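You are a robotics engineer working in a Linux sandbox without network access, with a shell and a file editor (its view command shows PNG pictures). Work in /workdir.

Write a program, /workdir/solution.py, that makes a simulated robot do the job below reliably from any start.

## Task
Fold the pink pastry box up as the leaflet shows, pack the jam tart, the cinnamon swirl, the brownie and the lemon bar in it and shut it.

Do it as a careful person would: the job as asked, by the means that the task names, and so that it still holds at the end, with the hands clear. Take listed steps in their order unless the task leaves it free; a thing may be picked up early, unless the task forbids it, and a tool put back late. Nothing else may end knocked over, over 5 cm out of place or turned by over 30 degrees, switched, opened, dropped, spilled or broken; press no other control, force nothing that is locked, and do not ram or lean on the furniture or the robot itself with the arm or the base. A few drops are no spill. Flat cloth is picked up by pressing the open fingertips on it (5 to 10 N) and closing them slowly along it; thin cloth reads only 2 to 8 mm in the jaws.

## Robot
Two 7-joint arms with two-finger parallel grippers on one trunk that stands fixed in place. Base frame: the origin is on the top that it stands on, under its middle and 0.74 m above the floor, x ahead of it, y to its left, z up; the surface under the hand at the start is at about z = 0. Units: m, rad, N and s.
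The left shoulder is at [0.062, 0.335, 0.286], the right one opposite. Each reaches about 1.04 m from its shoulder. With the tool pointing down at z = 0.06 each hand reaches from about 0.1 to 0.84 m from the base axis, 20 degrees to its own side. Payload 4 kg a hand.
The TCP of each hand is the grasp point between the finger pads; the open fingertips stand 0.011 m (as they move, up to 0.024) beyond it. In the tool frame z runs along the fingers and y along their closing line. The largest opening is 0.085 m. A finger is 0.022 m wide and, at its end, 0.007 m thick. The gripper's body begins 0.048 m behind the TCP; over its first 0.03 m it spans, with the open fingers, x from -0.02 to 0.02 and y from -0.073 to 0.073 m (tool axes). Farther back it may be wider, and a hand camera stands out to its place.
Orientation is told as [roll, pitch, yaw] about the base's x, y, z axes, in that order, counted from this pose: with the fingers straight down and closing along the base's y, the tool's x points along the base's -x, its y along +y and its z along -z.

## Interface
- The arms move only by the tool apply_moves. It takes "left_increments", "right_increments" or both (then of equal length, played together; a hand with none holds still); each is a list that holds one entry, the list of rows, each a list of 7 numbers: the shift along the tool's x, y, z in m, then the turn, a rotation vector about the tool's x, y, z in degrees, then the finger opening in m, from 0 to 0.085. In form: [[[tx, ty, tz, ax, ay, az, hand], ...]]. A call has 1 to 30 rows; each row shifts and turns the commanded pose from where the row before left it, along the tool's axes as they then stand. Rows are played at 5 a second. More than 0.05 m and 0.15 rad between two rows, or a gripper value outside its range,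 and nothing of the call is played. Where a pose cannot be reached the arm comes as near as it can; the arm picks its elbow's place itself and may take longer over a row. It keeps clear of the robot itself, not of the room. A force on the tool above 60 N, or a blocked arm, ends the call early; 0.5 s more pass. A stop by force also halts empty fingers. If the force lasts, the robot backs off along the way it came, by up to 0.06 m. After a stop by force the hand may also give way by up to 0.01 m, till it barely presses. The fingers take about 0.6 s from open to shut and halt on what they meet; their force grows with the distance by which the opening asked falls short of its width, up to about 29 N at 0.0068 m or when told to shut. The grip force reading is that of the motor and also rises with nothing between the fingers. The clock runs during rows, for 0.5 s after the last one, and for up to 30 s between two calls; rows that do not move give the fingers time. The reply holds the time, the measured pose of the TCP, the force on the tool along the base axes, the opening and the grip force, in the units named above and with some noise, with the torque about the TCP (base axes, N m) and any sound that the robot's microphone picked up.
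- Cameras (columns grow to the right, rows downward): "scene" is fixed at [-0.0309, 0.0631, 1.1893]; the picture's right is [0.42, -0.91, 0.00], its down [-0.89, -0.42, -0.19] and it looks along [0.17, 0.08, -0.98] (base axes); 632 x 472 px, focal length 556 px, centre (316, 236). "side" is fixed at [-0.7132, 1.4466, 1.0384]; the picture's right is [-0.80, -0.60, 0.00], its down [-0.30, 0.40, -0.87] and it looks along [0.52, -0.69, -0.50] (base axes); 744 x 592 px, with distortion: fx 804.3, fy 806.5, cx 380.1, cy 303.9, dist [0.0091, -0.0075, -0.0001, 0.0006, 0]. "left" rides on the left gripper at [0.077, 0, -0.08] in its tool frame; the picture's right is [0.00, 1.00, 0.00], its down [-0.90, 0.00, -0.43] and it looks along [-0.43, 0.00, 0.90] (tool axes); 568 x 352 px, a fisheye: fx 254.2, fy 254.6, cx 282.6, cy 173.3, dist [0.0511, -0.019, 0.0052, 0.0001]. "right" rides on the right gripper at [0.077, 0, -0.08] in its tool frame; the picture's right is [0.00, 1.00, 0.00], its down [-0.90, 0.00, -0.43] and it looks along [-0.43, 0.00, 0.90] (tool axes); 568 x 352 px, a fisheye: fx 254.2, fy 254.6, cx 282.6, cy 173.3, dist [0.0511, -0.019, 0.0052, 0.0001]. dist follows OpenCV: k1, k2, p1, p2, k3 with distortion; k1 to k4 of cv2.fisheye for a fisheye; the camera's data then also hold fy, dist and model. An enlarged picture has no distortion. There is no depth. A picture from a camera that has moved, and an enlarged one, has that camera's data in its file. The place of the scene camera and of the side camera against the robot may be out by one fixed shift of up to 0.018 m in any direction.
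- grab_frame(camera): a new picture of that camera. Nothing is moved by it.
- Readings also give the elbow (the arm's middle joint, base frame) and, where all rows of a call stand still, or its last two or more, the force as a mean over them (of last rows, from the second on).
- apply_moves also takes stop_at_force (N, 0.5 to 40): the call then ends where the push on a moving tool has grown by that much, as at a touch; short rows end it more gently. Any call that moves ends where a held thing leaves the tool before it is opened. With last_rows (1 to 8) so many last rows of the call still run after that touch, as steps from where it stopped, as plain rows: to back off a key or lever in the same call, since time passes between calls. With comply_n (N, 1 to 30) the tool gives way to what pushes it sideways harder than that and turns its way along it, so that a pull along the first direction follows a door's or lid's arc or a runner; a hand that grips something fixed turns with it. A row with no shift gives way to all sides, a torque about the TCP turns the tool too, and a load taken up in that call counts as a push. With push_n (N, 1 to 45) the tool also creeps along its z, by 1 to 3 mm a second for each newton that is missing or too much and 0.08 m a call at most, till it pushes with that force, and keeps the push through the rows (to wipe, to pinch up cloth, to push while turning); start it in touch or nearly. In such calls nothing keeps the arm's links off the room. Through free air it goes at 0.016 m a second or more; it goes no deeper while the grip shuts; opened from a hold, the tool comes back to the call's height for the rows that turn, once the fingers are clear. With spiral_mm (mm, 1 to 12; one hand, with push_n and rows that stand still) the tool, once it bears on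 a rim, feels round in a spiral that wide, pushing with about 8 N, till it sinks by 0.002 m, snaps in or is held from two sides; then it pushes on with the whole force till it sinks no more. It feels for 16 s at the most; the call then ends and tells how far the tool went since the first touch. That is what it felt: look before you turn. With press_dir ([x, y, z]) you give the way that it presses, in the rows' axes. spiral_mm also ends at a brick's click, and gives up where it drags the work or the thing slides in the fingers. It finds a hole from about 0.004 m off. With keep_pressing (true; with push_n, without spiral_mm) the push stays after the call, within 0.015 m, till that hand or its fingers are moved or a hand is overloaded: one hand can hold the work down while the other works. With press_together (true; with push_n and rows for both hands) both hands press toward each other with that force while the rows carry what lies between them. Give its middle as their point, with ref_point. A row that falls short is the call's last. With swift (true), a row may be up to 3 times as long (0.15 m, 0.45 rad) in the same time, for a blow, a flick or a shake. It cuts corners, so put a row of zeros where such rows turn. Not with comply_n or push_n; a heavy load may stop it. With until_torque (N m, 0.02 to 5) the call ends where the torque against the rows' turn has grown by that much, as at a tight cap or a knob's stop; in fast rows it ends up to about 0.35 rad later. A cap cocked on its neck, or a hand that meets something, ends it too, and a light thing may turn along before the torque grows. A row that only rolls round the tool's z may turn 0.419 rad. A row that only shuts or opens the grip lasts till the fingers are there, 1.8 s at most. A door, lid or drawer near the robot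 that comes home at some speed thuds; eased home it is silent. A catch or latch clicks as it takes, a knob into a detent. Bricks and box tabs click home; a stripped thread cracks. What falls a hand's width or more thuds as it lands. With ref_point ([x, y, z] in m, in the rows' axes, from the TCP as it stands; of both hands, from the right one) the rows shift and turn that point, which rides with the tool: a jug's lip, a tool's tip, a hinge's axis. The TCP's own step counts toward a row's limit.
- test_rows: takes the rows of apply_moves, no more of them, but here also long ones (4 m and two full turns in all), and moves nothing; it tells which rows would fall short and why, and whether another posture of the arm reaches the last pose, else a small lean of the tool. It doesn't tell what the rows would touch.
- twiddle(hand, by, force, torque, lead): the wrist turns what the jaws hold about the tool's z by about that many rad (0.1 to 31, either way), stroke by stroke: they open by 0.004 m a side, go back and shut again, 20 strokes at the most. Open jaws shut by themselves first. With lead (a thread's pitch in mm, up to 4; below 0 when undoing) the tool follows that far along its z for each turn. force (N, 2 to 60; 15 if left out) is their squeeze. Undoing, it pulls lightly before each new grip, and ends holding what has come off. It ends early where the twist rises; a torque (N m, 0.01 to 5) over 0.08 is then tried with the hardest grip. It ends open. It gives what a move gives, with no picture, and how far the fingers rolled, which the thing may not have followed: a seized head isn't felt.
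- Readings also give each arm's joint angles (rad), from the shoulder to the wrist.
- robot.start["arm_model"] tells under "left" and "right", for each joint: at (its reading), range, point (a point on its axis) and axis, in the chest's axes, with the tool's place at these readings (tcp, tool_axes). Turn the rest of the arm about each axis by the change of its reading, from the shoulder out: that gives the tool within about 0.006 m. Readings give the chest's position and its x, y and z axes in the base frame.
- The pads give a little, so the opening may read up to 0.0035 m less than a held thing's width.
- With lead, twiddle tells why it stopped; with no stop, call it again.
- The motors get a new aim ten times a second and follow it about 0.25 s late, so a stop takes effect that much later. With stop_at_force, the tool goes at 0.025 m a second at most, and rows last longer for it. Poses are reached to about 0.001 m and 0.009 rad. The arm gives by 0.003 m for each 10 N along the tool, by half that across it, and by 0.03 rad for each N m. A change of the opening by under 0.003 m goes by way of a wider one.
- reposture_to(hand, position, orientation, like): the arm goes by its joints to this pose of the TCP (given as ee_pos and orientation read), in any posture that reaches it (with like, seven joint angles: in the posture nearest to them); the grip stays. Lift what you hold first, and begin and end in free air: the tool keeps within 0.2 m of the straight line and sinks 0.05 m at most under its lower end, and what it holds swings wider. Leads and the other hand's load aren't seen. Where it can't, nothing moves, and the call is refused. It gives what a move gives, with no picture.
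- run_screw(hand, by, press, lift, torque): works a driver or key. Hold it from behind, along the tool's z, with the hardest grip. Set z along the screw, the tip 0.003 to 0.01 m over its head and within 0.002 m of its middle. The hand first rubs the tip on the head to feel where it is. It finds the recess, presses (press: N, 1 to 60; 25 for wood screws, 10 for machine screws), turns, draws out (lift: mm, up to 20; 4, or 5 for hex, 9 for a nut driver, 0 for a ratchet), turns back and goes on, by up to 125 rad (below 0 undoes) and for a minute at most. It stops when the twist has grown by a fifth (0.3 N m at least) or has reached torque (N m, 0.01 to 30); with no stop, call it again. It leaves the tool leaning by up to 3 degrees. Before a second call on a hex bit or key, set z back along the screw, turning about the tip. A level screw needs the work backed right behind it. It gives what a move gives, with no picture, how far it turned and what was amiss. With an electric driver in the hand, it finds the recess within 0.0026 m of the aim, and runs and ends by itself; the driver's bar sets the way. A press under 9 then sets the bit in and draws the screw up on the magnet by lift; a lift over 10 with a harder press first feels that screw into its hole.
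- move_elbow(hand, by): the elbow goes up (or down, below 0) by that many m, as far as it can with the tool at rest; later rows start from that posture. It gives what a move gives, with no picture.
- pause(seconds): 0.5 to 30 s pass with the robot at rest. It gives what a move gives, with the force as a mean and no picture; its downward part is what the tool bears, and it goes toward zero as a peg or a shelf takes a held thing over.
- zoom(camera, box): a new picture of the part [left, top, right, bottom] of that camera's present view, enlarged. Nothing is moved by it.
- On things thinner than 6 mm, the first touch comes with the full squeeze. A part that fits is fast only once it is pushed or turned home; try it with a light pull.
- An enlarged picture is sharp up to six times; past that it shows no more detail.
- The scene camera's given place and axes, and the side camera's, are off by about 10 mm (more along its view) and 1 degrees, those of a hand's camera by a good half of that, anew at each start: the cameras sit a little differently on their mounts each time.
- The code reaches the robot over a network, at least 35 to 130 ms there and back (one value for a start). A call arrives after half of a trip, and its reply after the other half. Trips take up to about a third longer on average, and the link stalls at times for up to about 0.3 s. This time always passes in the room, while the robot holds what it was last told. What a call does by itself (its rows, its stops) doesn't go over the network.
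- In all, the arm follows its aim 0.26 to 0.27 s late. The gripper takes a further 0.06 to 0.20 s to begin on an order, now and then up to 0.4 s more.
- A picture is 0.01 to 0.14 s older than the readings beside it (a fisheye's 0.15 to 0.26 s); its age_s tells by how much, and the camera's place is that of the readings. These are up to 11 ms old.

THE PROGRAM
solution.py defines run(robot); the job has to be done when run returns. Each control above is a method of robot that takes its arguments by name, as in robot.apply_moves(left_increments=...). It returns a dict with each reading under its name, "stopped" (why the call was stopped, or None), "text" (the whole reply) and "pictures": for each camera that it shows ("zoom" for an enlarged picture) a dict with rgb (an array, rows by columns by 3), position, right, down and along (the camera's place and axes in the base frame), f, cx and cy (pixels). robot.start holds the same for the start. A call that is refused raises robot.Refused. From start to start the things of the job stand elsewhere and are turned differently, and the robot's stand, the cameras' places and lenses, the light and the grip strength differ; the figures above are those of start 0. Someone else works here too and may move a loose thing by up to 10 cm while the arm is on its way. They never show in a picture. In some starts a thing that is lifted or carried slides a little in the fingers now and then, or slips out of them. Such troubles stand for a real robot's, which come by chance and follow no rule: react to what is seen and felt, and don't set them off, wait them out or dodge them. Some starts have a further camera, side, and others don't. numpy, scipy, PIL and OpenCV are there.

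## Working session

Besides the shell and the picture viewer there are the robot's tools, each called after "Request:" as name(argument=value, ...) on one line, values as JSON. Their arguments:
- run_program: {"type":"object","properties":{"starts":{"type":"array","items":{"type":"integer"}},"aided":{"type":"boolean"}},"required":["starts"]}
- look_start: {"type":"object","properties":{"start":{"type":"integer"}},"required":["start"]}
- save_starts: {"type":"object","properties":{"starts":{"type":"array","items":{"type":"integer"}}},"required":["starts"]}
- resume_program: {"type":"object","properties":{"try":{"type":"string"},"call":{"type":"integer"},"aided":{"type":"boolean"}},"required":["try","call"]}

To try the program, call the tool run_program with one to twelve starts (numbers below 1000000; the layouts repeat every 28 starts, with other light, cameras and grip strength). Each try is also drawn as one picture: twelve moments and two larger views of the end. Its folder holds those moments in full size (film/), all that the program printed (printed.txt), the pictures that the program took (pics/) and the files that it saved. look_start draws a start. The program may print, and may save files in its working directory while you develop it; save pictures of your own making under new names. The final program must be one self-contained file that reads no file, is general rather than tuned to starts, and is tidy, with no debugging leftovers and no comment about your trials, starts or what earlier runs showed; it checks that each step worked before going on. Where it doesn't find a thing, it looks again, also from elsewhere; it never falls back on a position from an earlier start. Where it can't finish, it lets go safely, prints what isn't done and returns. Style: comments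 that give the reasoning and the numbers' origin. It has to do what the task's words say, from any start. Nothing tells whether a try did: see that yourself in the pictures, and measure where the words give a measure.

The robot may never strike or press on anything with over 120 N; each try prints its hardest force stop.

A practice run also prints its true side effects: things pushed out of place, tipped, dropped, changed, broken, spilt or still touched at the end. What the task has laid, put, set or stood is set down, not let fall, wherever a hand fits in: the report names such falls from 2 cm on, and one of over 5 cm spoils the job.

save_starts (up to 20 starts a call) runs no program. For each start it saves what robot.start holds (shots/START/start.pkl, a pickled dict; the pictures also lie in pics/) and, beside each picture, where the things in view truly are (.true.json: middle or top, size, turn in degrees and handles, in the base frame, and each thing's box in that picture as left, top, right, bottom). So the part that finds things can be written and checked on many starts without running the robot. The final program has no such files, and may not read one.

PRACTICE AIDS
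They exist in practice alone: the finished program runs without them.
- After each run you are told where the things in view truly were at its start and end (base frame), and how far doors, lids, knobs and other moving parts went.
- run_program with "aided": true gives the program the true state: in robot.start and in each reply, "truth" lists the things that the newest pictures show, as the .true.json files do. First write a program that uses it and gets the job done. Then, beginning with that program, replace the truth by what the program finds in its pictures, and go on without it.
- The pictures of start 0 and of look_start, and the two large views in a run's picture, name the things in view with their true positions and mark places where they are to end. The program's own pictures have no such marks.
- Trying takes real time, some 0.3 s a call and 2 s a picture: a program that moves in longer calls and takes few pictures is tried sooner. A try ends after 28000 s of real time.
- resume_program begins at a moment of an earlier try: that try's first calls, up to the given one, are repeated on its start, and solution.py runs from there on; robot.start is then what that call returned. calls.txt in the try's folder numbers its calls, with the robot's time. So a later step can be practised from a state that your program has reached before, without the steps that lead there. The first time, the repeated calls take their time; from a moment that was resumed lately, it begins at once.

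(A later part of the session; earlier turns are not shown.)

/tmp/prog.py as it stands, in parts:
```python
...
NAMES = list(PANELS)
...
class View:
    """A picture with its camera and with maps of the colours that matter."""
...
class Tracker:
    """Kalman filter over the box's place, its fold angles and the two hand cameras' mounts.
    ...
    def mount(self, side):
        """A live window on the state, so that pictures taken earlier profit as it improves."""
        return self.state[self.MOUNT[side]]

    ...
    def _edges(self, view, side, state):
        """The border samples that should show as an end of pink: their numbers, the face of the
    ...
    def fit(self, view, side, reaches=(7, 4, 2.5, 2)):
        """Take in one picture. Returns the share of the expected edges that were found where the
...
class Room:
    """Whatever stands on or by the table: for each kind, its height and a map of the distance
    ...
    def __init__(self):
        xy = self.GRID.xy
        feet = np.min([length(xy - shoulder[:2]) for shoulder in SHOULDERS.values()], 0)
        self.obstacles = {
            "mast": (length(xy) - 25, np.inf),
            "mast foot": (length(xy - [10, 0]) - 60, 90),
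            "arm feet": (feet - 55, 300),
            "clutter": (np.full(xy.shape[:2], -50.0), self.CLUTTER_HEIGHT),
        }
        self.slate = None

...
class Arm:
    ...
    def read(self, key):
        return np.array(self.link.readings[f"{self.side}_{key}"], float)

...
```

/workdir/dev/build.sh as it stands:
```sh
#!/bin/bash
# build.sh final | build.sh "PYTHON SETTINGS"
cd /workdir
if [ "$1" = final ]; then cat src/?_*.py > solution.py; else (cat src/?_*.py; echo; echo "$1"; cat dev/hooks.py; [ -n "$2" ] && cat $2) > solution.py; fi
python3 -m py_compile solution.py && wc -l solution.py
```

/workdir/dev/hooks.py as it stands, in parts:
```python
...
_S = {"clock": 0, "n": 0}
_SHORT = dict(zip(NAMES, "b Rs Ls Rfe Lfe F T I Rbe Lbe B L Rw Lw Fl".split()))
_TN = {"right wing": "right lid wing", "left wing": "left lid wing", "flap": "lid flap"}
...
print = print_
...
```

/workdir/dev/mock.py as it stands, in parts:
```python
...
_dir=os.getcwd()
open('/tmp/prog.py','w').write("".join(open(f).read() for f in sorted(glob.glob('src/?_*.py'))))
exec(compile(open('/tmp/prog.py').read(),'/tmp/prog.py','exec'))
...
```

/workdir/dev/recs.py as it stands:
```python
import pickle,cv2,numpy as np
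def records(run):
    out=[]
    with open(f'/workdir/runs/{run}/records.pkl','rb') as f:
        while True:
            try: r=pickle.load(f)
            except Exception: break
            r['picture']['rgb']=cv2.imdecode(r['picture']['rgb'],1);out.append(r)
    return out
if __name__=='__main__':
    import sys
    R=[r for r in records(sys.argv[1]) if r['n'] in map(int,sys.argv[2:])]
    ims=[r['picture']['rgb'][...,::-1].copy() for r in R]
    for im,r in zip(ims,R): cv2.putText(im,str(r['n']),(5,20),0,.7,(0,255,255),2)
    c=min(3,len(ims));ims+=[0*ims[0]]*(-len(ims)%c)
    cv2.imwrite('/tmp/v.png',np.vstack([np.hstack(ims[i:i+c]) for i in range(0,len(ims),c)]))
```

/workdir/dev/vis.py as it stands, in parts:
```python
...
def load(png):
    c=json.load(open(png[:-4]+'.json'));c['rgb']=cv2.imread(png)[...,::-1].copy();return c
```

```bash
cd /workdir && ls runs | tail -8; cat runs/042*/log.txt | cut -c1-200 | head -90; echo ------; cat runs/043*/log.txt | cut -c1-200 | head -60
```

```text
036_start7
037_start4
038_start4
039_start4
040_start4
041_start4
042_start4
043_start4
[397 #159] == lock the inner wall real 0
[397 #159] choose inner wall r [180.   0.] hold [  3.5  58.5 225.   12. ] [362.  98.  39.] -> stay (0.1s)
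[409 #163]   look r err [ 0.1 -0.7 -0.2] | Rs=85 Ls=78 Rfe=86 Lfe=80 F=44 T=30 I=5 | off 
[416 #167]   look r err [ 0.3 -1.5 -0.4] | Rs=85 Ls=78 Rfe=86 Lfe=80 F=44 T=30 I=5 | off 
[432 #178] -50 14 g 19.3/2 [0.6 3.3 1.5] F 89.2 T 98.8 I 64.8 tab v -46.98 z 3.04
[434 #179] -54 14 g 17.5/8 [ 1.8  5.7 -0.1] F 89.2 T 95.7 I 68.9 tab v -47.85 z 3.04
[435 #180] -57.5 14 g 13.5/9 [0.5 4.8 0.2] F 89.2 T 82.1 I 88.2 tab v -53.06 z 3.00
[436 #181] -48 14 g 21.2/1 [-0.   0.9 -0.3] F 88.9 T 80.9 I 82.3 tab v -46.67 z 4.82
[438 #182] -59.5 14 g 11.3/7 [0.2 2.3 1.7] F 89.4 T 76.4 I 97.4 tab v -56.38 z 2.95
[439 #183] -48 14 g 20.7/0 [ 0.1 -0.3  0.4] F 89.3 T 76.3 I 97.4 tab v -56.30 z 2.99
[440 #184] -60.5 14 g 9.7/6 [ 2.3 -0.8 -0.4] F 89.5 T 74.0 I 101.8 tab v -58.29 z 2.95
[441 #185] -48 14 g 20.6/0 [ 0.5 -1.2 -0.9] F 89.5 T 74.0 I 101.8 tab v -58.29 z 2.95
[442 #186] -61.5 14 g 8.3/3 [-2.8  0.8  0. ] F 89.6 T 73.1 I 104.9 tab v -60.36 z 2.88
[444 #187] -48 14 g 20.8/0 [ 0.3 -0.3 -1.1] F 89.6 T 73.2 I 105.0 tab v -60.55 z 2.87
[445 #188] -62.5 14 g 6.4/2 [3.1 0.6 0.5] F 89.7 T 75.3 I 105.0 tab v -62.45 z 2.64
[446 #189] -48 14 g 20.3/0 [-0.1 -0.3 -0.3] F 89.6 T 77.9 I 101.2 tab v -61.28 z 2.44
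[448 #190] -64 14 g 6.3/4 [-1.5  2.7 -0.2] F 89.6 T 79.8 I 100.6 tab v -62.46 z 2.27
[449 #191] -48 14 g 20.1/0 [ 0.  -0.6  0.3] F 89.6 T 79.7 I 99.4 tab v -61.25 z 2.29
[450 #192] -68.5 14 g 6.7/29 [1.4 3.8 1.6] F 89.6 T 81.1 I 99.4 tab v -62.54 z 2.16
[452 #193] -48 14 g 20.5/0 [0.8 0.2 0.3] F 89.5 T 82.8 I 96.4 tab v -61.30 z 2.03
[452 #193] PRINT Not done: lock the inner wall; fold in the back ears; get hold of the lid; raise the back wall; fold the lid's wings; fold the lid's flap; pack the pastries; shut the lid.
[457 #197] END real 68
[457 #197] T=83 I=96 {'brownie': ([-234.0, -193.0, 17.0], 0), 'lemon bar': ([-255.0, -274.0, 17.0], 0), 'cinnamon swirl': ([-343.0, -246.0, 17.0], 0), 'jam tart': ([-323.0, -165.0, 17.0], 0)}
------
[397 #159] == lock the inner wall real 0
[397 #159] choose front wall r [180.   0.] hold [  3.5  58.5 225.   12. ] [362.  98.  39.] -> stay (0.0s)
[404 #160]      l [ -0.2  56.  131.7] F [-0.4  1.5  1. ] g 0.0/24 Rs=85 Ls=78 Rfe=86 Lfe=80 F=44 T=30 I=5 
[405 #161]      l [  2.1  55.7 132.6] F [1.  0.3 0. ] g 0.0/23  
[408 #162]      r [  -0.1 -164.7  136.7] F [ 0.3  0.3 -0.6] g 59.6/0  
[408 #163]   look r err [ 0.1 -0.6 -0.1] | Rs=85 Ls=78 Rfe=86 Lfe=80 F=44 T=30 I=5 | off 
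[410 #164]      l [-0.3 55.  72.3] F [-0.1  0.2 -0.6] g 0.0/24  
[414 #165]      l [ 0.7 54.3  4.4] F [ 0.3  0.  -0.6] g 0.0/24  
[415 #166]      l [ 0.8 54.3  3.7] F [-0.8  1.9 14.7] g 0.0/20  
[415 #167]   look r err [ 0.1 -1.5 -0.4] | Rs=85 Ls=78 Rfe=86 Lfe=80 F=44 T=30 I=5 | off 
[417 #168]      r [  -1.  -167.1   80.7] F [ 0.6 -0.1 -0.1] g 59.6/0  
[418 #169]      r [  -0.4 -165.8   64.2] F [ 0.4 -0.  -0.5] g 59.6/0  
[420 #170]      r [  -0.6 -122.3   76.3] F [-0.1 -0.9  1. ] g 59.6/0 Rs=85 Ls=77 Rfe=86 Lfe=83 F=66 T=36 I=6 
[423 #171]      r [  0.3 -83.7  76.9] F [ 0.1 -0.6  1.2] g 59.6/0 Rs=84 Ls=78 Rfe=90 Lfe=96 F=89 T=39 I=7 
[424 #172]      r [  0.8 -68.8  68.1] F [-0.6 -0.9  1.9] g 64.0/0 Rs=84 Ls=82 Rfe=106 Lfe=104 F=92 T=56 I=13 
[426 #173]      r [  0.8 -65.4  55. ] F [-1.2  0.8  5.8] g 65.2/2 Rs=86 Ls=86 Rfe=102 Lfe=101 F=91 T=55 I=38 
[427 #174]      r [  0.5 -67.   44.3] F [ 0.5 -0.4  2.3] g 64.4/1 Rs=87 Ls=87 Rfe=93 Lfe=94 F=91 T=59 I=57 
[428 #175]      r [  0.1 -54.   44. ] F [-1.2  0.4  1.8] g 36.0/1 Rs=87 Ls=87 Rfe=90 Lfe=89 F=88 T=62 I=55 
[430 #176]      r [  0.4 -53.4  28.3] F [-0.1  0.3  1.1] g 33.2/1 Rs=88 Ls=88 Rfe=90 Lfe=90 F=88 T=77 I=61 
[430 #177]      r [ -0.7 -56.7  17.3] F [-0.1  1.9  1.3] g 27.7/1 Rs=89 Ls=89 Rfe=90 Lfe=90 F=89 T=88 I=66 
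[432 #178]      r [  0.1 -55.7  70.4] F [0.4 0.2 0.2] g 60.4/0 Rs=86 Ls=85 Rfe=86 Lfe=84 F=50 T=43 I=32 
[433 #179]      r [  1.2 -55.4 132.3] F [ 0.4  0.5 -0.4] g 60.4/0 Rs=86 Ls=84 Rfe=86 Lfe=84 F=50 T=43 I=32 
[434 #180]      r [  1.1 -55.3 131.7] F [ 0.1  0.  -0.3] g 60.4/0  
[436 #181]      l [ -0.8  53.4 121.8] F [ 0.2  0.6 -0.8] g 0.0/24 Rs=86 Ls=84 Rfe=86 Lfe=83 F=50 T=43 I=32 
[437 #182]      l [ -0.8  53.5 121.5] F [-0.7  0.8 -0.6] g 0.0/24  
[437 #183]   look r err [-0.8 -2.4 -0.4] | Rs=86 Ls=84 Rfe=86 Lfe=83 F=50 T=43 I=32 | off Rs+5 Rfe+4 Lfe+5 F+41 T+46 I+58
[437 #183] PRINT While trying to lock the inner wall: the front wall stands at only 50 degrees.
[438 #184]      l [  0.1  53.5 127.1] F [ 0.1 -0.1  0.1] g 0.0/24  
[439 #185]      l [ -0.2  53.7 126.7] F [ 0.6 -0.4 -0.4] g 0.0/23  
[440 #186]      r [  1.  -56.1 131.6] F [-0.1 -0.3 -0.4] g 60.4/0  
[441 #187]      r [  0.9 -56.  131.7] F [ 0.2  0.2 -0.1] g 60.4/0  
[441 #187] PRINT While trying to lock the inner wall: there is no place on the table where the arms can do it.
[446 #188]      l [ -0.2  53.7 126.8] F [-0.1 -0.4 -0.1] g 0.0/24  
[447 #189]      l [ -0.2  53.7 126.8] F [-0.4  0.9 -0.9] g 0.0/24  
[448 #190]      r [  1.  -56.4 133.1] F [ 0.1 -0.3 -0.8] g 60.4/0  
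[449 #191]      r [  0.8 -56.4 132.9] F [ 0.3 -0.4  0.5] g 60.4/0  
[449 #191] PRINT While trying to lock the inner wall: there is no place on the table where the arms can do it.
[455 #192]      l [  1.2  54.5 127.9] F [-0.4  1.3  0. ] g 0.0/24  
[456 #193]      l [  1.2  54.5 127.7] F [-0.3  0.1  0.3] g 0.0/24  
[457 #194]      r [  0.7 -56.5 132.9] F [ 1.1 -0.1  0.1] g 60.4/0  
[458 #195]      r [  0.8 -56.5 132.9] F [-0.1 -0.3 -0.3] g 60.4/0  
[458 #195] PRINT Not done: lock the inner wall; fold in the back ears; get hold of the lid; raise the back wall; fold the lid's wings; fold the lid's flap; pack the pastries; shut the lid.
[459 #196]      l [  1.2  54.5 127.7] F [-0.1 -0.2  0. ] g 0.0/24  
[460 #197]      l [  1.2  54.5 127.7] F [-0.2  0.3 -0.6] g 0.0/24  
[460 #198]      r [  1.8 -56.  132.5] F [0.  0.6 0.3] g 60.4/0  
[462 #199]      r [  1.7 -56.  132.2] F [ 0.8 -0.1 -0.2] g 60.4/0  
[462 #199] END real 66
[462 #199] Rs=86 Ls=84 Rfe=86 Lfe=83 F=50 T=43 I=32 {'brownie': ([-234.0, -194.0, 17.0], 0), 'lemon bar': ([-256.0, -274.0, 17.0], 0), 'cinnamon swirl': ([-344.0, -247.0, 17.0], 0), 'jam tart': ([-323
```

```bash
cd /workdir && dev/build.sh "USE_TRUTH=2.5;RESUME=('039_start4',159,'lock');TRIES=2;VERBOSE=['front wall']"
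```

```text
1828 solution.py
```

Request:
resume_program(try="039_start4", call=159, aided=true)

```text
start 4: the program ran to its end; ended at 1258 s after 435 calls; force stops 0; side effects: none; picture: runs/044_start4/film.png
truly, at the start (base frame, m): pink pastry box middle [0.197, 0.054, 0.001], turned -91.0 degrees; jam tart middle [0.215, -0.234, 0.017], turned -68.0 degrees; pink pastry box inside top [0.198, 0.054, 0.002], turned -91.0 degrees; cinnamon swirl middle [0.25, -0.31, 0.017], turned -28.0 degrees; brownie middle [0.302, -0.2, 0.017], turned -60.0 degrees; lemon bar middle [0.336, -0.276, 0.017], turned -148.0 degrees; pink pastry box right lid wing middle [0.384, -0.047, 0.001], turned to 0.0 degrees (shut 90.0, open 0.0); pink pastry box right back ear middle [0.289, -0.055, 0.001], turned to 0.0 degrees (shut 90.0, open 0.0); pink pastry box lid middle [0.382, 0.051, 0.001], turned to 0.0 degrees (shut 90.0, open 0.0); pink pastry box back wall middle [0.291, 0.053, 0.001], turned to -0.0 degrees (shut 90.0, open 0.0); pink pastry box lid flap middle [0.468, 0.05, 0.001], turned to 0.0 degrees (shut 90.0, open 0.0); pink pastry box right side middle [0.196, -0.054, 0.001], turned to -0.0 degrees (shut 90.0, open 0.0); pink pastry box left lid wing middle [0.386, 0.15, 0.001], turned to 0.0 degrees (shut 90.0, open 0.0); serving slate middle [0.275, -0.254, 0.004], turned -68.0 degrees; pink pastry box left back ear middle [0.292, 0.16, 0.001], turned to 0.0 degrees (shut 90.0, open 0.0); pink pastry box right front ear middle [0.102, -0.053, 0.001], turned to -0.0 degrees (shut 90.0, open 0.0)
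truly, at the end (base frame, m): pink pastry box middle [0.186, 0.155, 0.001], turned -94.0 degrees; jam tart middle [0.214, 0.117, 0.011], turned 61.0 degrees; pink pastry box inside top [0.187, 0.155, 0.002], turned -94.0 degrees; cinnamon swirl middle [0.219, 0.177, 0.011], turned 120.0 degrees; brownie middle [0.177, 0.2, 0.011], turned 68.0 degrees; lemon bar middle [0.172, 0.142, 0.011], turned 71.0 degrees; pink pastry box lid middle [0.191, 0.155, 0.055], turned to 92.3 degrees (shut 90.0, open 0.0); pink pastry box wall top middle [0.121, 0.16, 0.055], turned to 88.0 degrees (shut 90.0, open 0.0); pink pastry box back wall middle [0.254, 0.15, 0.028], turned to 87.8 degrees (shut 90.0, open 0.0); pink pastry box front wall middle [0.119, 0.16, 0.028], turned to 89.5 degrees (shut 90.0, open 0.0); pink pastry box lid flap middle [0.127, 0.159, 0.032], turned to 87.5 degrees (shut 90.0, open 0.0); pink pastry box inner wall middle [0.124, 0.16, 0.029], turned to 91.2 degrees (shut 90.0, open 0.0); pink pastry box left back ear middle [0.254, 0.203, 0.028], turned to 89.5 degrees (shut 90.0, open 0.0); pink pastry box right lid wing middle [0.182, 0.077, 0.034], turned to 88.2 degrees (shut 90.0, open 0.0); pink pastry box left lid wing middle [0.194, 0.232, 0.034], turned to 90.1 degrees (shut 90.0, open 0.0); pink pastry box left front ear middle [0.125, 0.212, 0.028], turned to 89.6 degrees (shut 90.0, open 0.0)
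truly, parts that move: pink pastry box right lid wing turns from 90 (shut) to 0 (open) degrees: 0 at the start, 0 to 149.3 on the way, 88.2 at the end; pink pastry box right back ear turns from 90 (shut) to 0 (open) degrees: 0 at the start, -0.4 to 140.6 on the way, 89.5 at the end; pink pastry box lid turns from 90 (shut) to 0 (open) degrees: 0 at the start, -3.6 to 92.7 on the way, 92.3 at the end; pink pastry box back wall turns from 90 (shut) to 0 (open) degrees: -0 at the start, -0.1 to 90.5 on the way, 87.8 at the end; pink pastry box lid flap turns from 90 (shut) to 0 (open) degrees: 0 at the start, -1.8 to 118.1 on the way, 87.5 at the end; pink pastry box right side turns from 90 (shut) to 0 (open) degrees: -0 at the start, -0 to 90 on the way, 89.8 at the end; pink pastry box left lid wing turns from 90 (shut) to 0 (open) degrees: 0 at the start, 0 to 152.9 on the way, 90.1 at the end; pink pastry box left back ear turns from 90 (shut) to 0 (open) degrees: 0 at the start, -0.4 to 144.6 on the way, 89.5 at the end
```

```bash
cd /workdir && cat runs/044*/log.txt | cut -c1-190 | sed -n '1,200p'
```

```text
[397 #159] == lock the inner wall real 0
[397 #159] choose front wall r [180.   0.] hold [  3.5  58.5 225.   12. ] [362.  98.  39.] -> stay (0.0s)
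[404 #160]      l [ -0.5  55.3 131. ] F [-0.6  1.5  1. ] g 0.0/24 Rs=85 Ls=78 Rfe=86 Lfe=80 F=44 T=30 I=5 
[405 #161]      l [  1.3  55.1 132.9] F [1.  0.3 0. ] g 0.0/23  
[409 #162]      r [  -0.2 -164.8  137.2] F [ 0.3  0.3 -0.6] g 59.6/0  
[409 #163]   look r err [ 0.1 -0.5 -0.2] | Rs=85 Ls=78 Rfe=86 Lfe=80 F=44 T=30 I=5 | off 
[410 #164]      l [ 1.2 55.8 72.1] F [-0.4 -0.5 -0.1] g 0.0/24  
[414 #165]      l [ 0.5 54.6  4.3] F [-0.4 -0.6 -0.6] g 0.0/24  
[415 #166]      l [ 0.1 53.1  3.5] F [-1.1  1.3 14.8] g 0.0/20  
[415 #167]   look r err [ 0.1 -1.7 -0.4] | Rs=85 Ls=78 Rfe=86 Lfe=80 F=44 T=30 I=5 | off 
[417 #168]      r [  -0.5 -166.9   80.5] F [0.2 0.5 0.9] g 59.6/0  
[418 #169]      r [  -1.4 -166.5   64.5] F [-1.  -0.3  0. ] g 59.6/0  
[421 #170]      r [  -1.1 -122.9   76.2] F [0.4 0.  0.4] g 59.6/0 Rs=85 Ls=77 Rfe=86 Lfe=83 F=66 T=34 I=6 
[423 #171]      r [ -0.6 -84.5  75.8] F [ 0.  -0.4  0.4] g 59.6/0 Rs=84 Ls=78 Rfe=91 Lfe=96 F=89 T=39 I=7 
[424 #172]      r [ -0.5 -68.8  68. ] F [-0.1  0.3  2.1] g 64.1/0 Rs=84 Ls=83 Rfe=102 Lfe=102 F=92 T=56 I=13 
[426 #173]      r [ -0.4 -66.2  54.7] F [-0.8  0.8  4.8] g 64.8/2 Rs=86 Ls=86 Rfe=100 Lfe=100 F=91 T=55 I=40 
[427 #174]      r [  0.2 -68.   44. ] F [0.1 0.8 1.5] g 64.5/0 Rs=87 Ls=87 Rfe=93 Lfe=93 F=91 T=62 I=55 
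[428 #175]      r [ -0.1 -54.   43.6] F [-0.8 -0.3  1.1] g 35.6/0 Rs=87 Ls=87 Rfe=90 Lfe=90 F=88 T=65 I=54 
[430 #176]      r [ -0.9 -53.5  27.2] F [-1.2  0.6  0.5] g 33.1/0 Rs=89 Ls=89 Rfe=90 Lfe=90 F=88 T=82 I=56 
[430 #177]      r [ -1.  -57.3  17.1] F [ 0.8 -0.5  1.6] g 27.1/0 Rs=90 Ls=90 Rfe=90 Lfe=90 F=89 T=94 I=60 
[432 #178]      r [ -1.  -59.6  17.2] F [0.4 1.2 0.3] g 20.5/1 Rs=90 Ls=90 Rfe=90 Lfe=90 F=89 T=96 I=66 
[434 #179]      r [ -0.9 -64.5  18.5] F [0.5 3.8 0.2] g 6.3/7 Rs=89 Ls=89 Rfe=90 Lfe=90 F=90 T=74 I=106 
[436 #180]      r [ -0.7 -64.9  17.6] F [-2.8  5.7 10. ] g 6.3/7 Rs=89 Ls=89 Rfe=90 Lfe=90 F=90 T=84 I=96 
[438 #181]      r [  0.  -62.7   7.4] F [-0.7  0.8 -0.6] g 20.4/0 Rs=89 Ls=89 Rfe=90 Lfe=90 F=90 T=86 I=94 
[440 #182]      r [ -0.2 -58.6  18.3] F [-1.1 -2.  -0.9] g 20.4/1  
[442 #183]      r [ -0.9 -65.5  18.9] F [ 1.5  2.9 -0.6] g 6.9/4 Rs=89 Ls=89 Rfe=90 Lfe=90 F=90 T=86 I=95 
[444 #184]      r [  0.  -65.7  17.1] F [-1.3  4.3  6.2] g 6.3/5 Rs=89 Ls=89 Rfe=90 Lfe=90 F=90 T=86 I=94 
[446 #185]      r [ -2.4 -62.6   8. ] F [-0.2  0.   0.2] g 20.8/0 Rs=89 Ls=89 Rfe=90 Lfe=90 F=90 T=86 I=93 
[448 #186]      r [ -0.4 -59.9  18. ] F [-0.4  0.3  0.3] g 20.8/0  
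[450 #187]      r [ -1.5 -65.4  18.5] F [ 0.7  1.4 -0.3] g 6.2/27 Rs=89 Ls=89 Rfe=90 Lfe=90 F=90 T=85 I=96 
[452 #188]      r [ -1.  -65.6  17.4] F [-1.8  4.5  7.6] g 6.2/4 Rs=89 Ls=89 Rfe=90 Lfe=90 F=90 T=86 I=95 
[454 #189]      r [ -0.8 -62.8   9.1] F [-0.4  0.7  0.2] g 20.9/0 Rs=89 Ls=89 Rfe=90 Lfe=90 F=90 T=87 I=93 
[455 #190]      r [ -2.3 -64.3  66.4] F [-0.4  0.  -0.1] g 20.9/0  
[456 #191]      r [ -2.2 -64.3  66.2] F [ 0.3 -0.3  0.2] g 0.0/24  
[458 #192]    TXT heard: click, click
[458 #192]      r [ -2.4 -65.2  55.8] F [-0.5  0.4  0.2] g 0.0/24 Rs=89 Ls=89 Rfe=90 Lfe=90 F=90 T=88 I=91 STOP
[460 #193]      r [ -1.7 -64.4  55.5] F [-6.9 -1.  15.9] g 0.0/20  
[461 #194]      r [ -2.9 -64.9 117.8] F [-0.4 -0.3  0.3] g 0.0/24  
[462 #195]      r [ -2.6 -64.8 118. ] F [-0.5  0.4  0. ] g 0.0/24  
[463 #196]      l [  1.   53.7 123.7] F [ 0.4 -1.   0. ] g 0.0/23  
[464 #197]      l [  1.   53.9 122.9] F [-0.2  0.4  0.7] g 0.0/24  
[464 #198]   look r err [-1.6 -2.3 -0.5] | T=88 | off 
[464 #198] == fold in the back ears real 60
[464 #198] choose left back ear r [315.   0.] hold [ 50.  10. 180.  12.] [363.  98.  39.] -> stay (0.3s)
[480 #203]   look r err [ 0.  -0.4 -0.3] | T=88 | off 
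[486 #207]   look r err [ 0.  -0.6 -0.3] | T=88 | off 
[514 #217]   look r err [ 0.9 -0.6 -0.4] | T=88 Lbe=86 | off 
[514 #217] choose right back ear l [0. 0.] hold [-22. -30.  90.  12.] [364.1  98.   38.6] -> [364.1  18.   38.6] (4.6s)
[514 #217]  leg l [81.5  0.  90. ] 5/5 (0.0s)
[527 #220]   look l err [ 0.3 -1.  -0.3] | T=88 Lbe=86 | off 
[538 #228]   look l err [-0.8 -2.2 -0.6] | T=88 Lbe=85 | off 
[538 #228] choose right back ear l [0. 0.] hold [-22. -30.  90.  12.] [362.7  15.8  38.4] -> stay (0.2s)
[553 #232]   look l err [-0.7 -1.7 -0.5] | T=88 Lbe=85 | off 
[560 #236]   look l err [-0.5 -0.4 -0.5] | T=88 Lbe=85 | off 
[587 #246]   look l err [-1.5 -0.1 -0.5] | T=88 Rbe=83 Lbe=85 | off Rbe+3
[587 #246] == get hold of the lid real 183
[587 #246] choose flap r [270.   0.] hold [  3.5 156.5 135.   12. ] [361.8  17.   38.5] -> [441.8  97.   88.5] (3.9s)
[587 #246]  leg l [-81.5   0.   90. ] 8/8 (0.0s)
[598 #249]   look l err [-0.2 -0.5 -0.3] | T=88 Rbe=83 Lbe=85 | off 
[611 #257]   look l err [ 0.7 -2.2  0.2] | T=88 Rbe=83 Lbe=85 | off 
[611 #257] choose flap r [270.   0.] hold [  3.5 156.5 135.   12. ] [444.3  96.6  88.2] -> stay (0.0s)
[623 #261]   look r err [ 0.6 -2.   0.2] | T=88 Rbe=83 Lbe=85 | off 
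[630 #265]   look r err [ 0.1 -0.7 -0.1] | T=88 Rbe=83 Lbe=85 | off 
[664 #283]   look r err [-0.9  1.2  0.2] | T=88 Rbe=83 Lbe=85 Fl=45 | off 
[664 #283] == raise the back wall real 253
[664 #283] choose back wall r [180.   0.] hold [ 25. -30.  90.  12.] [442.8  96.2  88.2] -> [442.8  76.2  98.2] (2.6s)
[664 #283]  leg l [-81.5   0.   90. ] 2/2 (0.0s)
[673 #286]   look l err [-0.3 -0.2  0.3] | T=88 Rbe=83 Lbe=85 Fl=45 | off 
[684 #294]   look l err [-0.3 -1.5 -0.2] | T=88 Rbe=83 Lbe=85 Fl=45 | off 
[684 #294] choose back wall r [180.   0.] hold [ 25. -30.  90.  12.] [444.5  74.9  97.8] -> stay (0.0s)
[689 #297]   look r err [-0.6 -0.6 -0.1] | T=88 Rbe=83 Lbe=85 Fl=45 | off 
[695 #301]   look r err [-1.8  0.5 -0.3] | T=88 Rbe=82 Lbe=85 Fl=45 | off 
[711 #309]    TXT right hand out of reach, approached as far as the arm can: row 3 (row 3: the arm would meet the robot's body; short by 0.002 m and 0.0 rad)
[711 #309] PRINT While trying to raise the back wall: the right arm fell short.
[717 #314] choose back wall r [180.   0.] hold [ 25. -30.  90.  12.] [442.8  73.1  97.7] -> [442.8  13.1  97.7] (2.8s)
[717 #314]  leg l [81.5  0.  90. ] 4/4 (0.0s)
[725 #317]   look l err [ 0.2 50.7 -0.3] | T=88 Rbe=83 Lbe=85 B=12 Fl=47 | off B-12
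[725 #317] choose back wall r [0. 0.] hold [ 25. -30. 270. -12.] [493.  80.  98.] -> [473. 100. 128.] (2.9s)
[725 #317]  leg l [-81.5   0.  270. ] 4/4 (0.0s)
[734 #319]   look l err [ 0.9 -0.7  0. ] | T=88 Rbe=83 Lbe=85 B=12 Fl=47 | off 
[744 #327]   look l err [ 1.2 -0.9  0.1] | T=88 Rbe=82 Lbe=85 B=12 Fl=47 | off 
[744 #327] choose back wall r [0. 0.] hold [ 25. -30. 270. -12.] [472.9 100.5 128.1] -> stay (0.0s)
[750 #330]   look r err [ 1.3  0.3 -0.1] | T=88 Rbe=82 Lbe=85 B=12 Fl=47 | off 
[756 #334]   look r err [ 0.9  1.8 -0.3] | T=88 Rbe=82 Lbe=85 B=12 Fl=47 | off 
[795 #357]   look r err [ 1.1  1.3 -0.7] | T=88 Rbe=83 Lbe=86 B=62 Fl=37 | off B-45
[795 #357] == fold the lid's wings real 394
[795 #357] choose left wing r [360.   0.] hold [ 55. 185.  90.  12.] [470.3  97.1 127.3] -> stay (0.2s)
[808 #361]   look r err [ 1.1  1.1 -0.7] | T=88 Rbe=83 Lbe=85 B=18 Fl=37 | off B+44
[815 #365]   look r err [ 1.4 -1.7 -0.7] | b=17 T=88 Rbe=82 Lbe=85 B=17 Fl=37 | off b-17
[855 #383]   look r err [ 0.3  0.3 -0.8] | T=88 Rbe=82 Lbe=85 B=18 Fl=37 | off 
[855 #383] choose right wing l [180.   0.] hold [-47. 190.   0.  12.] [471.6  97.1 127.2] -> [371.6  97.1 167.2] (3.7s)
[855 #383]  leg l [ 81.5   0.  270. ] 6/6 (0.0s)
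[865 #385]   look l err [-0.1 -0.  -0.7] | T=88 Rbe=82 Lbe=85 B=18 Fl=37 | off 
[877 #393]   look l err [ 0.3 -0.8 -0.2] | T=88 Rbe=82 Lbe=85 B=16 Fl=37 | off 
[877 #393] choose right wing l [180.   0.] hold [-47. 190.   0.  12.] [371.8  96.9 166.8] -> stay (0.1s)
[883 #396]   look l err [ 0.3 -0.6 -0.2] | T=88 Rbe=82 Lbe=85 B=16 Fl=37 | off 
[890 #399] PRINT While trying to fold the lid's wings: the holder has not landed where it should.
[894 #403] choose right wing r [180.   0.] hold [-47. 190.   0.  12.] [371.8  96.7 166.8] -> [331.8  36.7 266.8] (4.2s)
[894 #403]  leg l [ 81.5   0.  270. ] 11/11 (0.0s)
[905 #406]   look l err [-0.1  0.2 -0.2] | T=88 Rbe=82 Lbe=85 B=15 Fl=36 | off 
[919 #414]   look l err [ 0.3 -0.6 -0.2] | T=88 Rbe=82 Lbe=85 B=15 Fl=36 | off 
[919 #414] choose right wing r [180.   0.] hold [-47. 190.   0.  12.] [327.3  35.7 266.8] -> stay (0.0s)
[926 #417]   look r err [ 0.3 -0.3 -0.1] | T=88 Rbe=82 Lbe=85 B=15 Fl=36 | off 
[932 #421]   look r err [ 0.5 -3.3 -0.1] | b=15 T=88 Rbe=82 Lbe=85 B=15 Fl=36 | off b-15
[972 #439]   look r err [-1.6 -0.5 -0.4] | T=88 Rbe=82 Lbe=85 B=15 Fl=36 | off 
[972 #439] == fold the lid's flap real 569
[972 #439] choose flap r [270.   0.] hold [ -5. 140.   0.  12.] [328.6  38.6 266.6] -> [288.6  38.6 226.6] (3.4s)
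[972 #439]  leg l [ 81.5   0.  270. ] 5/5 (0.0s)
[980 #441]   look l err [-0.2 -0.6 -0.5] | T=88 Rbe=82 Lbe=85 B=15 Fl=36 | off 
[992 #449]   look l err [-0.8 -0.9 -0.7] | T=88 Rbe=82 Lbe=85 B=15 Rw=88 Fl=36 | off 
[992 #449] choose flap r [270.   0.] hold [ -5. 140.   0.  12.] [288.9  39.2 226.3] -> stay (0.0s)
[1002 #453]   look r err [-0.8 -0.9 -0.7] | T=88 Rbe=82 Lbe=85 B=15 Rw=88 Fl=36 | off 
[1009 #457]   look r err [-0.9 -3.7 -0.7] | b=15 T=88 Rbe=82 Lbe=85 B=15 Rw=88 Fl=36 | off b-15
[1033 #467]   look r err [ 0.3 -1.1 -0.6] | T=88 Rbe=82 Lbe=85 B=16 Rw=88 Fl=69 | off 
[1033 #467] == pack the pastries real 627
[1033 #467] choose take [ 302.  -202.    39.1  120.     0.    40. ] l [-15.   0.] hold None [289.   38.5 226.4] -> stay (0.0s)
[1040 #470]   locate brownie True err [-1.  2.  0.] true [ 302. -200.  -60.] 0.017 0
[1053 #478]   look l err [ 0.7  0.6 -0.4] | T=88 Rbe=82 Lbe=85 B=16 Rw=88 Fl=69 | off 
[1062 #485]   look l err [ 0.2  0.4 -0.4] | T=88 Rbe=82 Lbe=85 B=16 Rw=88 Fl=69 | off 
[1062 #485] choose take [ 336.  -278.    39.8   24.     0.    34. ] l [-15.   0.] hold None [290.2  37.5 226.6] -> stay (0.0s)
[1068 #487]   locate lemon bar True err [ 1.  0. -2.] true [ 336. -276. -148.] 0.017 0
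[1083 #495]   look l err [ 0.2  0.4 -0.4] | T=88 Rbe=82 Lbe=85 B=16 Rw=88 Fl=69 | off 
[1093 #502]   look l err [-0.4  0.3 -0.3] | T=88 Rbe=82 Lbe=85 B=16 Rw=88 Fl=69 | off 
[1093 #502] choose take [ 250.  -308.    37.6   40.     0.    50. ] l [280.   0.] hold None [290.5  38.1 226.7] -> stay (0.0s)
[1099 #504]   locate cinnamon swirl True err [0. 0. 0.] true [ 250. -310.  -28.] 0.017 0
[1111 #512]   look l err [-0.2  0.3 -0.3] | T=88 Rbe=82 Lbe=85 B=16 Rw=88 Fl=69 | off 
[1120 #519]   look l err [-0.8  1.1 -0.8] | T=88 Rbe=82 Lbe=85 B=16 Rw=88 Fl=69 | off 
[1120 #519] choose take [ 215.  -234.    37.5    0.     0.    51. ] l [223.   0.] hold None [290.3  37.9 226.2] -> stay (0.0s)
[1126 #521]   locate jam tart True err [3. 0. 0.] true [ 215. -234.  -68.] 0.017 0
[1137 #529]   look l err [-0.6  0.9 -0.7] | T=88 Rbe=82 Lbe=85 B=16 Rw=88 Fl=69 | off 
[1147 #536]   look l err [-0.6  0.3 -0.6] | T=88 Rbe=82 Lbe=85 B=16 Rw=88 Fl=69 | off 
[1147 #536] == shut the lid real 734
[1147 #536] choose lid l [-90.  12.] hold [ -0.  -77.7  90.   12. ] [289.7  38.3 226.4] -> [189.7  98.3 256.4] (3.0s)
[1147 #536]  leg l [ 81.5   0.  270. ] 7/7 (0.0s)
[1152 #538]   look l err [-0.8  0.3 -0.6] | T=88 Rbe=82 Lbe=85 B=16 Rw=88 Fl=69 | off 
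[1164 #546]   look l err [ 0.6 -0.8  0.1] | T=88 Rbe=82 Lbe=85 B=15 Rw=88 Fl=69 | off 
[1164 #546] choose lid l [-90.  12.] hold [ -0.  -77.7  90.   12. ] [188.   95.6 256.1] -> stay (0.0s)
[1180 #550]    TXT left hand out of reach, approached as far as the arm can: row 14 (row 14: joint 1 at its end (1 is at the shoulder); short by 0.029 m and 0.105 rad)
[1180 #550] PRINT While trying to shut the lid: the left arm fell short.
[1184 #554] choose lid l [-90.  12.] hold [ -0.  -77.7  90.   12. ] [188.   95.6 256.1] -> [188.  155.6 266.1] (3.7s)
[1184 #554]  leg r [81.5  0.  90. ] 4/4 (0.0s)
[1190 #556]   look r err [ 0.5 -1.   0.2] | T=88 Rbe=82 Lbe=85 B=15 Rw=88 Fl=69 | off 
[1200 #564]   look r err [-0.1 -0.7  0.3] | T=88 Rbe=83 Lbe=85 B=15 Rw=88 Fl=69 | off 
[1200 #564] choose lid l [-90.  12.] hold [ -0.  -77.7  90.   12. ] [187.4 155.1 266.3] -> stay (0.0s)
[1203 #567]   look l err [ 0.2 -0.5  0.3] | T=88 Rbe=83 Lbe=85 B=15 Rw=88 Fl=69 | off 
[1208 #571]   look l err [0.4 0.3 0.2] | T=88 Rbe=83 Lbe=85 B=15 Rw=88 Fl=69 | off 
[1254 #590]   look l err [ 0.9 -0.1 -0.3] | T=88 B=88 L=92 Rw=88 Fl=88 | off Rbe-7 Lbe-5 L-4
[1254 #590] PRINT The box is folded, packed and shut.
[1258 #594] END real 853
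[1258 #594] T=88 B=88 L=92 Rw=88 Fl=88 {'brownie': ([-44.0, -12.0, 11.0], 0), 'lemon bar': ([14.0, -13.0, 11.0], 0), 'cinnamon swirl': ([-24.0, 31.0, 11.0], 0), 'jam tart': ([36.0, 31.0, 11.
```

View /workdir/runs/044_start4/film.png

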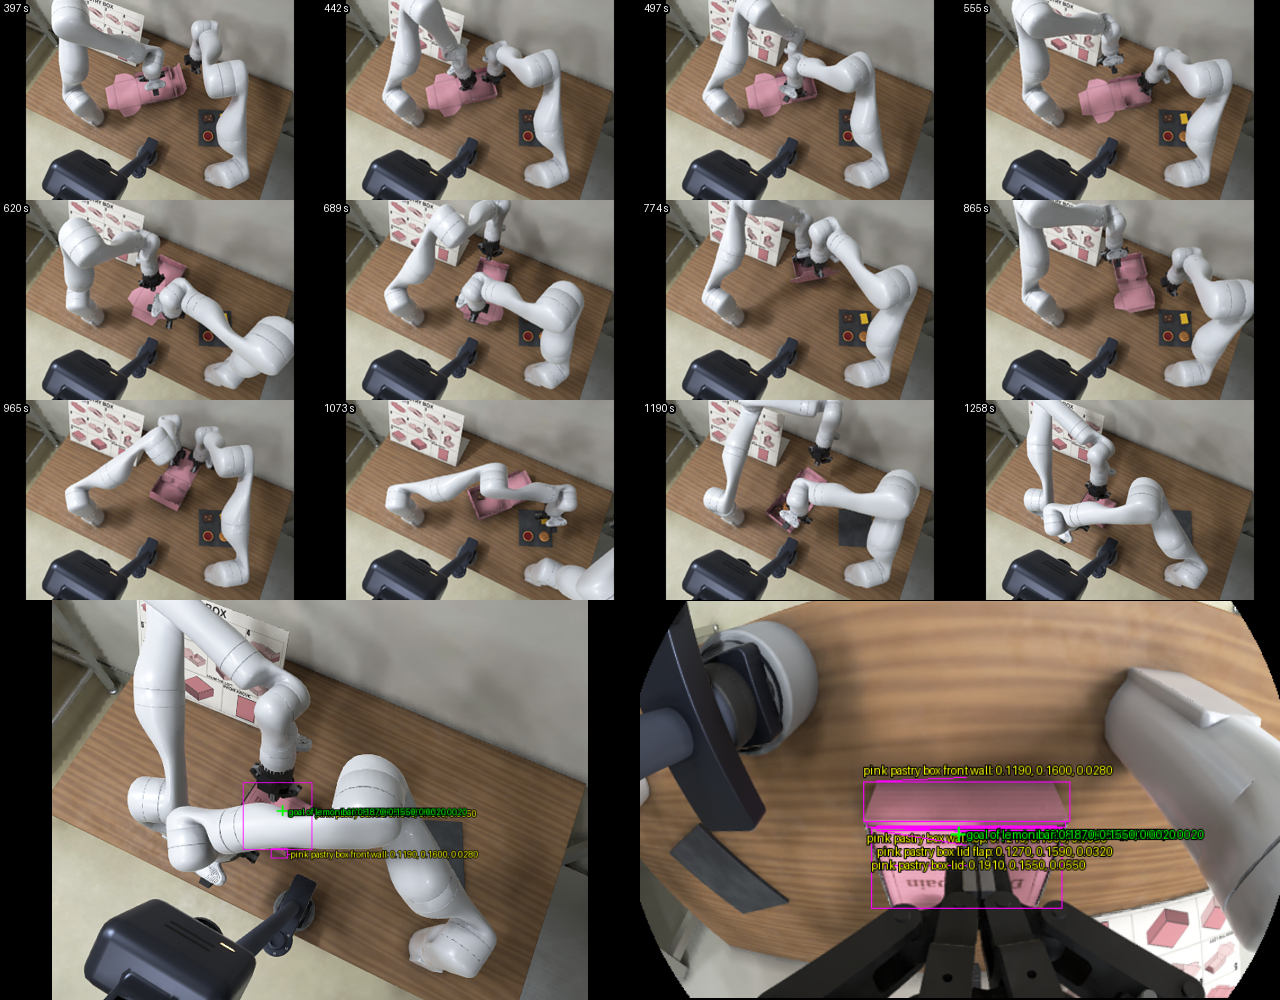

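```bash
cd /workdir && cp -r src dev/src_044 && python3 -c "
import pickle,numpy as np
np.set_printoptions(precision=3,suppress=True,linewidth=200)
s=pickle.load(open('shots/4/start.pkl','rb'))
print([k for k in s])
for side in ('left','right'):
    m=s['arm_model'][side]
    print(side,{k:v for k,v in m.items() if k!='joints'})
    for j in m.get('joints',[]): print(j)
"; grep -n "" runs/044*/calls.txt | sed -n '300,312p;546,552p' | cut -c1-250
```

```text
['stopped', 'text', 'clock', 'left_ee_pos', 'left_orientation', 'left_force', 'left_ft_torque', 'left_gripper_width', 'left_gripper_force', 'left_joint angles', 'left_elbow', 'right_ee_pos', 'right_orientation', 'right_force', 'right_ft_torque', 'right_gripper_width', 'right_gripper_force', 'right_joint angles', 'right_elbow', 'chest position', 'chest axes', 'pictures', 'arm_model']
left {'at': [0.95696, 0.47543, 0.11275, 1.37253, -0.05358, 1.29643, 2.29947], 'range': [[-3.05433, 3.05433], [-2.19911, 2.19911], [-3.05433, 3.05433], [0.03491, 2.53073], [-3.05433, 3.05433], [-2.04204, 2.04204], [-3.05433, 3.05433]], 'point': [[0.06, 0.33, -0.1283], [0.0644, 0.3331, 0.0], [0.1251, 0.2581, 0.1871], [0.1757, 0.1752, 0.3738], [0.3045, 0.0213, 0.317], [0.3723, -0.0549, 0.2883], [0.3722, -0.055, 0.1209]], 'axis': [[0.0, 0.0, -1.0], [0.8174, 0.576, 0.0], [0.2637, -0.3742, 0.8891], [0.7547, 0.6541, 0.0515], [0.641, -0.7182, -0.2708], [0.7461, 0.6659, 0.0], [0.0001, -0.0001, -1.0]], 'slides': [False, False, False, False, False, False, False], 'tcp': [0.3722, -0.0551, -0.0212], 'tool_axes': [[-1.0, 0.0, -0.0001], [0.0, 1.0, -0.0001], [0.0001, -0.0001, -1.0]]}
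right {'at': [-0.27297, 0.36792, 0.45483, 1.43885, -0.16197, 1.37183, -2.40838], 'range': [[-3.05433, 3.05433], [-2.19911, 2.19911], [-3.05433, 3.05433], [0.03491, 2.53073], [-3.05433, 3.05433], [-2.04204, 2.04204], [-3.05433, 3.05433]], 'point': [[0.06, -0.33, -0.1283], [0.0586, -0.3352, 0.0], [0.1297, -0.3617, 0.1963], [0.2066, -0.3773, 0.3916], [0.3625, -0.5092, 0.3494], [0.4398, -0.5786, 0.3285], [0.4399, -0.5784, 0.1611]], 'axis': [[0.0, 0.0, 1.0], [0.2695, 0.963, 0.0], [-0.3464, 0.0969, -0.9331], [0.6368, 0.7547, -0.158], [-0.7284, 0.656, 0.1976], [0.6692, 0.7431, 0.0001], [-0.0001, 0.0, 1.0]], 'slides': [False, False, False, False, False, False, False], 'tcp': [0.4399, -0.5784, 0.019], 'tool_axes': [[-1.0, -0.0001, -0.0001], [-0.0001, 1.0, 0.0], [0.0001, 0.0, -1.0]]}
300:300 695.4 s apply_moves
301:301 695.5 s grab_frame
302:302 697.1 s apply_moves
303:303 700.7 s apply_moves
304:304 703.0 s apply_moves
305:305 703.8 s apply_moves
306:306 705.6 s apply_moves
307:307 707.3 s apply_moves
308:308 709.1 s apply_moves
309:309 711.3 s apply_moves
310:310 712.5 s apply_moves
311:311 713.6 s apply_moves
312:312 714.9 s apply_moves
546:546 1164.0 s grab_frame
547:547 1167.9 s apply_moves
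548:548 1174.5 s apply_moves
549:549 1176.7 s apply_moves
550:550 1180.4 s apply_moves
551:551 1181.2 s apply_moves
552:552 1182.4 s apply_moves
```

```bash
cd /workdir && grep -l test_rows dev/*.py; grep -rh -i -m3 "would\|reach" runs/*/log.txt runs/*/printed.txt 2>/dev/null | cut -c1-330 | sort | uniq -c | sort -rn | head -30; ls runs/044_start4 runs/044_start4/film; du -sh runs; df -h /workdir | tail -1
```

```text
dev/e3a.py
      1 {'stopped': None, 'text': 'every row is in reach', 'every row is in reach': '', 'pictures': {}}
      1 left hand out of reach, approached as far as the arm can: row 12 (row 12: joint 4 at its end (1 is at the shoulder); short by 0.019 m and 0.122 rad)
      1 dict_keys(['stopped', 'text', 'clock', 'left_ee_pos', 'left_orientation', 'left_force', 'left_ft_torque', 'left_gripper_width', 'left_gripper_force', 'left_joint angles', 'left_elbow', 'left hand out of reach, approached as far as the arm can', 'right_ee_pos', 'right_orientation', 'right_force', 'right_ft_torque', 'right_gripper
      1 [711 #309]    TXT right hand out of reach, approached as far as the arm can: row 3 (row 3: the arm would meet the robot's body; short by 0.002 m and 0.0 rad)
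      1 [1180 #550]    TXT left hand out of reach, approached as far as the arm can: row 14 (row 14: joint 1 at its end (1 is at the shoulder); short by 0.029 m and 0.105 rad)
      1    TXT right hand out of reach, approached as far as the arm can: row 9 (row 9: joint 4 at its end (1 is at the shoulder); short by 0.012 m and 0.035 rad)
      1    TXT right hand out of reach, approached as far as the arm can: row 8 (row 8: the arm would meet the robot's body; short by 0.013 m and 0.0 rad)
      1    TXT right hand out of reach, approached as far as the arm can: row 3 (row 3: the arm would meet the robot's body; short by 0.008 m and 0.0 rad)
      1    TXT right hand out of reach, approached as far as the arm can: row 25 (row 25: joint 4 at its end (1 is at the shoulder); short by 0.033 m and 0.0 rad)
      1    TXT right hand out of reach, approached as far as the arm can: row 2 (row 2: the arm would meet the other arm; short by 0.024 m and 0.0 rad)
      1    TXT right hand out of reach, approached as far as the arm can: row 11 (row 11: joint 6, 7 at its end (1 is at the shoulder); short by 0.023 m and 0.017 rad)
      1    TXT right hand out of reach, approached as far as the arm can: row 1 (row 1: the arm would meet the other arm; short by 0.024 m and 0.0 rad)
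      1    TXT right hand out of reach, approached as far as the arm can: row 1 (row 1: joint 4, 7 at its end (1 is at the shoulder); short by 0.009 m and 0.0 rad)
      1    TXT left hand out of reach, approached as far as the arm can: row 7 (row 7: the arm would meet the other arm; short by 0.013 m and 0.017 rad)
      1    TXT left hand out of reach, approached as far as the arm can: row 6 (row 6: the arm would meet the other arm; short by 0.005 m and 0.07 rad)
      1    TXT left hand out of reach, approached as far as the arm can: row 3 (row 3: joint 4, 7 at its end (1 is at the shoulder); short by 0.018 m and 0.0 rad)
      1    TXT left hand out of reach, approached as far as the arm can: row 3 (row 3: joint 4, 7 at its end (1 is at the shoulder); short by 0.015 m and 0.0 rad)
      1    TXT left hand out of reach, approached as far as the arm can: row 2 (row 2: the arm would meet the other arm; short by 0.035 m and 0.035 rad)
      1    TXT left hand out of reach, approached as far as the arm can: row 1 (row 1: the arm would meet the other arm; short by 0.005 m and 0.0 rad)
runs/044_start4:
calls.txt
film
film.png
log.txt
pics
printed.txt
records.pkl
room.pkl
solution.py

runs/044_start4/film:
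00_397s.png
01_442s.png
02_497s.png
03_555s.png
04_620s.png
05_689s.png
06_774s.png
07_865s.png
08_965s.png
09_1073s.png
10_1190s.png
11_1258s.png
457M	runs
/dev/vda        252G  2.1G   80G   3% /
```

```bash
cd /workdir && cat > dev/lib.py <<'EOF'
import glob,sys,pickle,time
sys.path.insert(0,'/workdir/dev')
open('/tmp/prog.py','w').write("".join(open(f).read() for f in sorted(glob.glob('/workdir/src/?_*.py'))))
exec(compile(open('/tmp/prog.py').read(),'/tmp/prog.py','exec'))
np.set_printoptions(precision=1,suppress=True,linewidth=220)
from recs import records
SH=dict(zip(NAMES,"b Rs Ls Rfe Lfe F T I Rbe Lbe B L Rw Lw Fl".split()))
def angs(a,skip=(0,90)): return " ".join(f"{SH[n]}={x:.0f}" for n,x in zip(NAMES,a) if min(abs(x-s) for s in skip)>1.6)
def room_of(run):
    d=pickle.load(open(f'/workdir/runs/{run}/room.pkl','rb'));r=Room();r.obstacles,r.slate=d['obstacles'],d['slate'];return r
def tracker(r):
    b=Tracker();b.state[:]=r['state'];b.cover=r['cover'].copy();return b,View(r['picture'],b.mount(r['side']))
def overlay(b,v,side,txt=''):
    im=v.picture['rgb'][...,::-1].copy()
    ch,face,spots,n=b._edges(v,side,b.state)
    for s in spots: cv2.circle(im,(int(round(s[0])),int(round(s[1]))),1,(0,255,0),-1)
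    cv2.putText(im,txt,(5,20),0,.6,(0,255,255),2);return im
def mont(ims,c=3,f='/tmp/v.png'):
    c=min(c,len(ims));ims=ims+[0*ims[0]]*(-len(ims)%c)
    cv2.imwrite(f,np.vstack([np.hstack(ims[i:i+c]) for i in range(0,len(ims),c)]))
EOF
cat > /tmp/p1.py <<'EOF'
exec(open('/workdir/dev/lib.py').read())
ims=[]
for run in ('039_start4','044_start4'):
  for r in records(run):
    if r['caller'][-2:]==['fold','look'] or 'look' in r['caller']:
        pass
    if run[:3]=='044' and r['n'] in (198,217,283,357,383,439,467,478,536,571,590) or run[:3]=='039' and r['n'] in (159,):
        b,v=tracker(r);t=time.time();s=b.fit(v,r['side']);print(r['n'],r['tag'],f'{s:.2f} {time.time()-t:.2f}s')
        ims.append(overlay(b,v,r['side'],f"{r['n']} {r['tag'][:12]}"))
mont(ims)
EOF
python3 /tmp/p1.py
```

```text
159 front wall 0.37 0.22s
198 front wall 0.69 0.22s
217 left back ear 0.77 0.21s
283 flap 0.62 0.20s
357 back wall 0.58 0.22s
383 left wing 0.49 0.23s
439 right wing 0.46 0.23s
467 flap 0.52 0.21s
478 take [ 302.  -202.    39.1  120.     0.    40. ] 0.62 0.21s
536 take [ 215.  -234.    37.5    0.     0.    51. ] 0.48 0.21s
571 lid 0.66 0.14s
590 lid 0.62 0.19s
```

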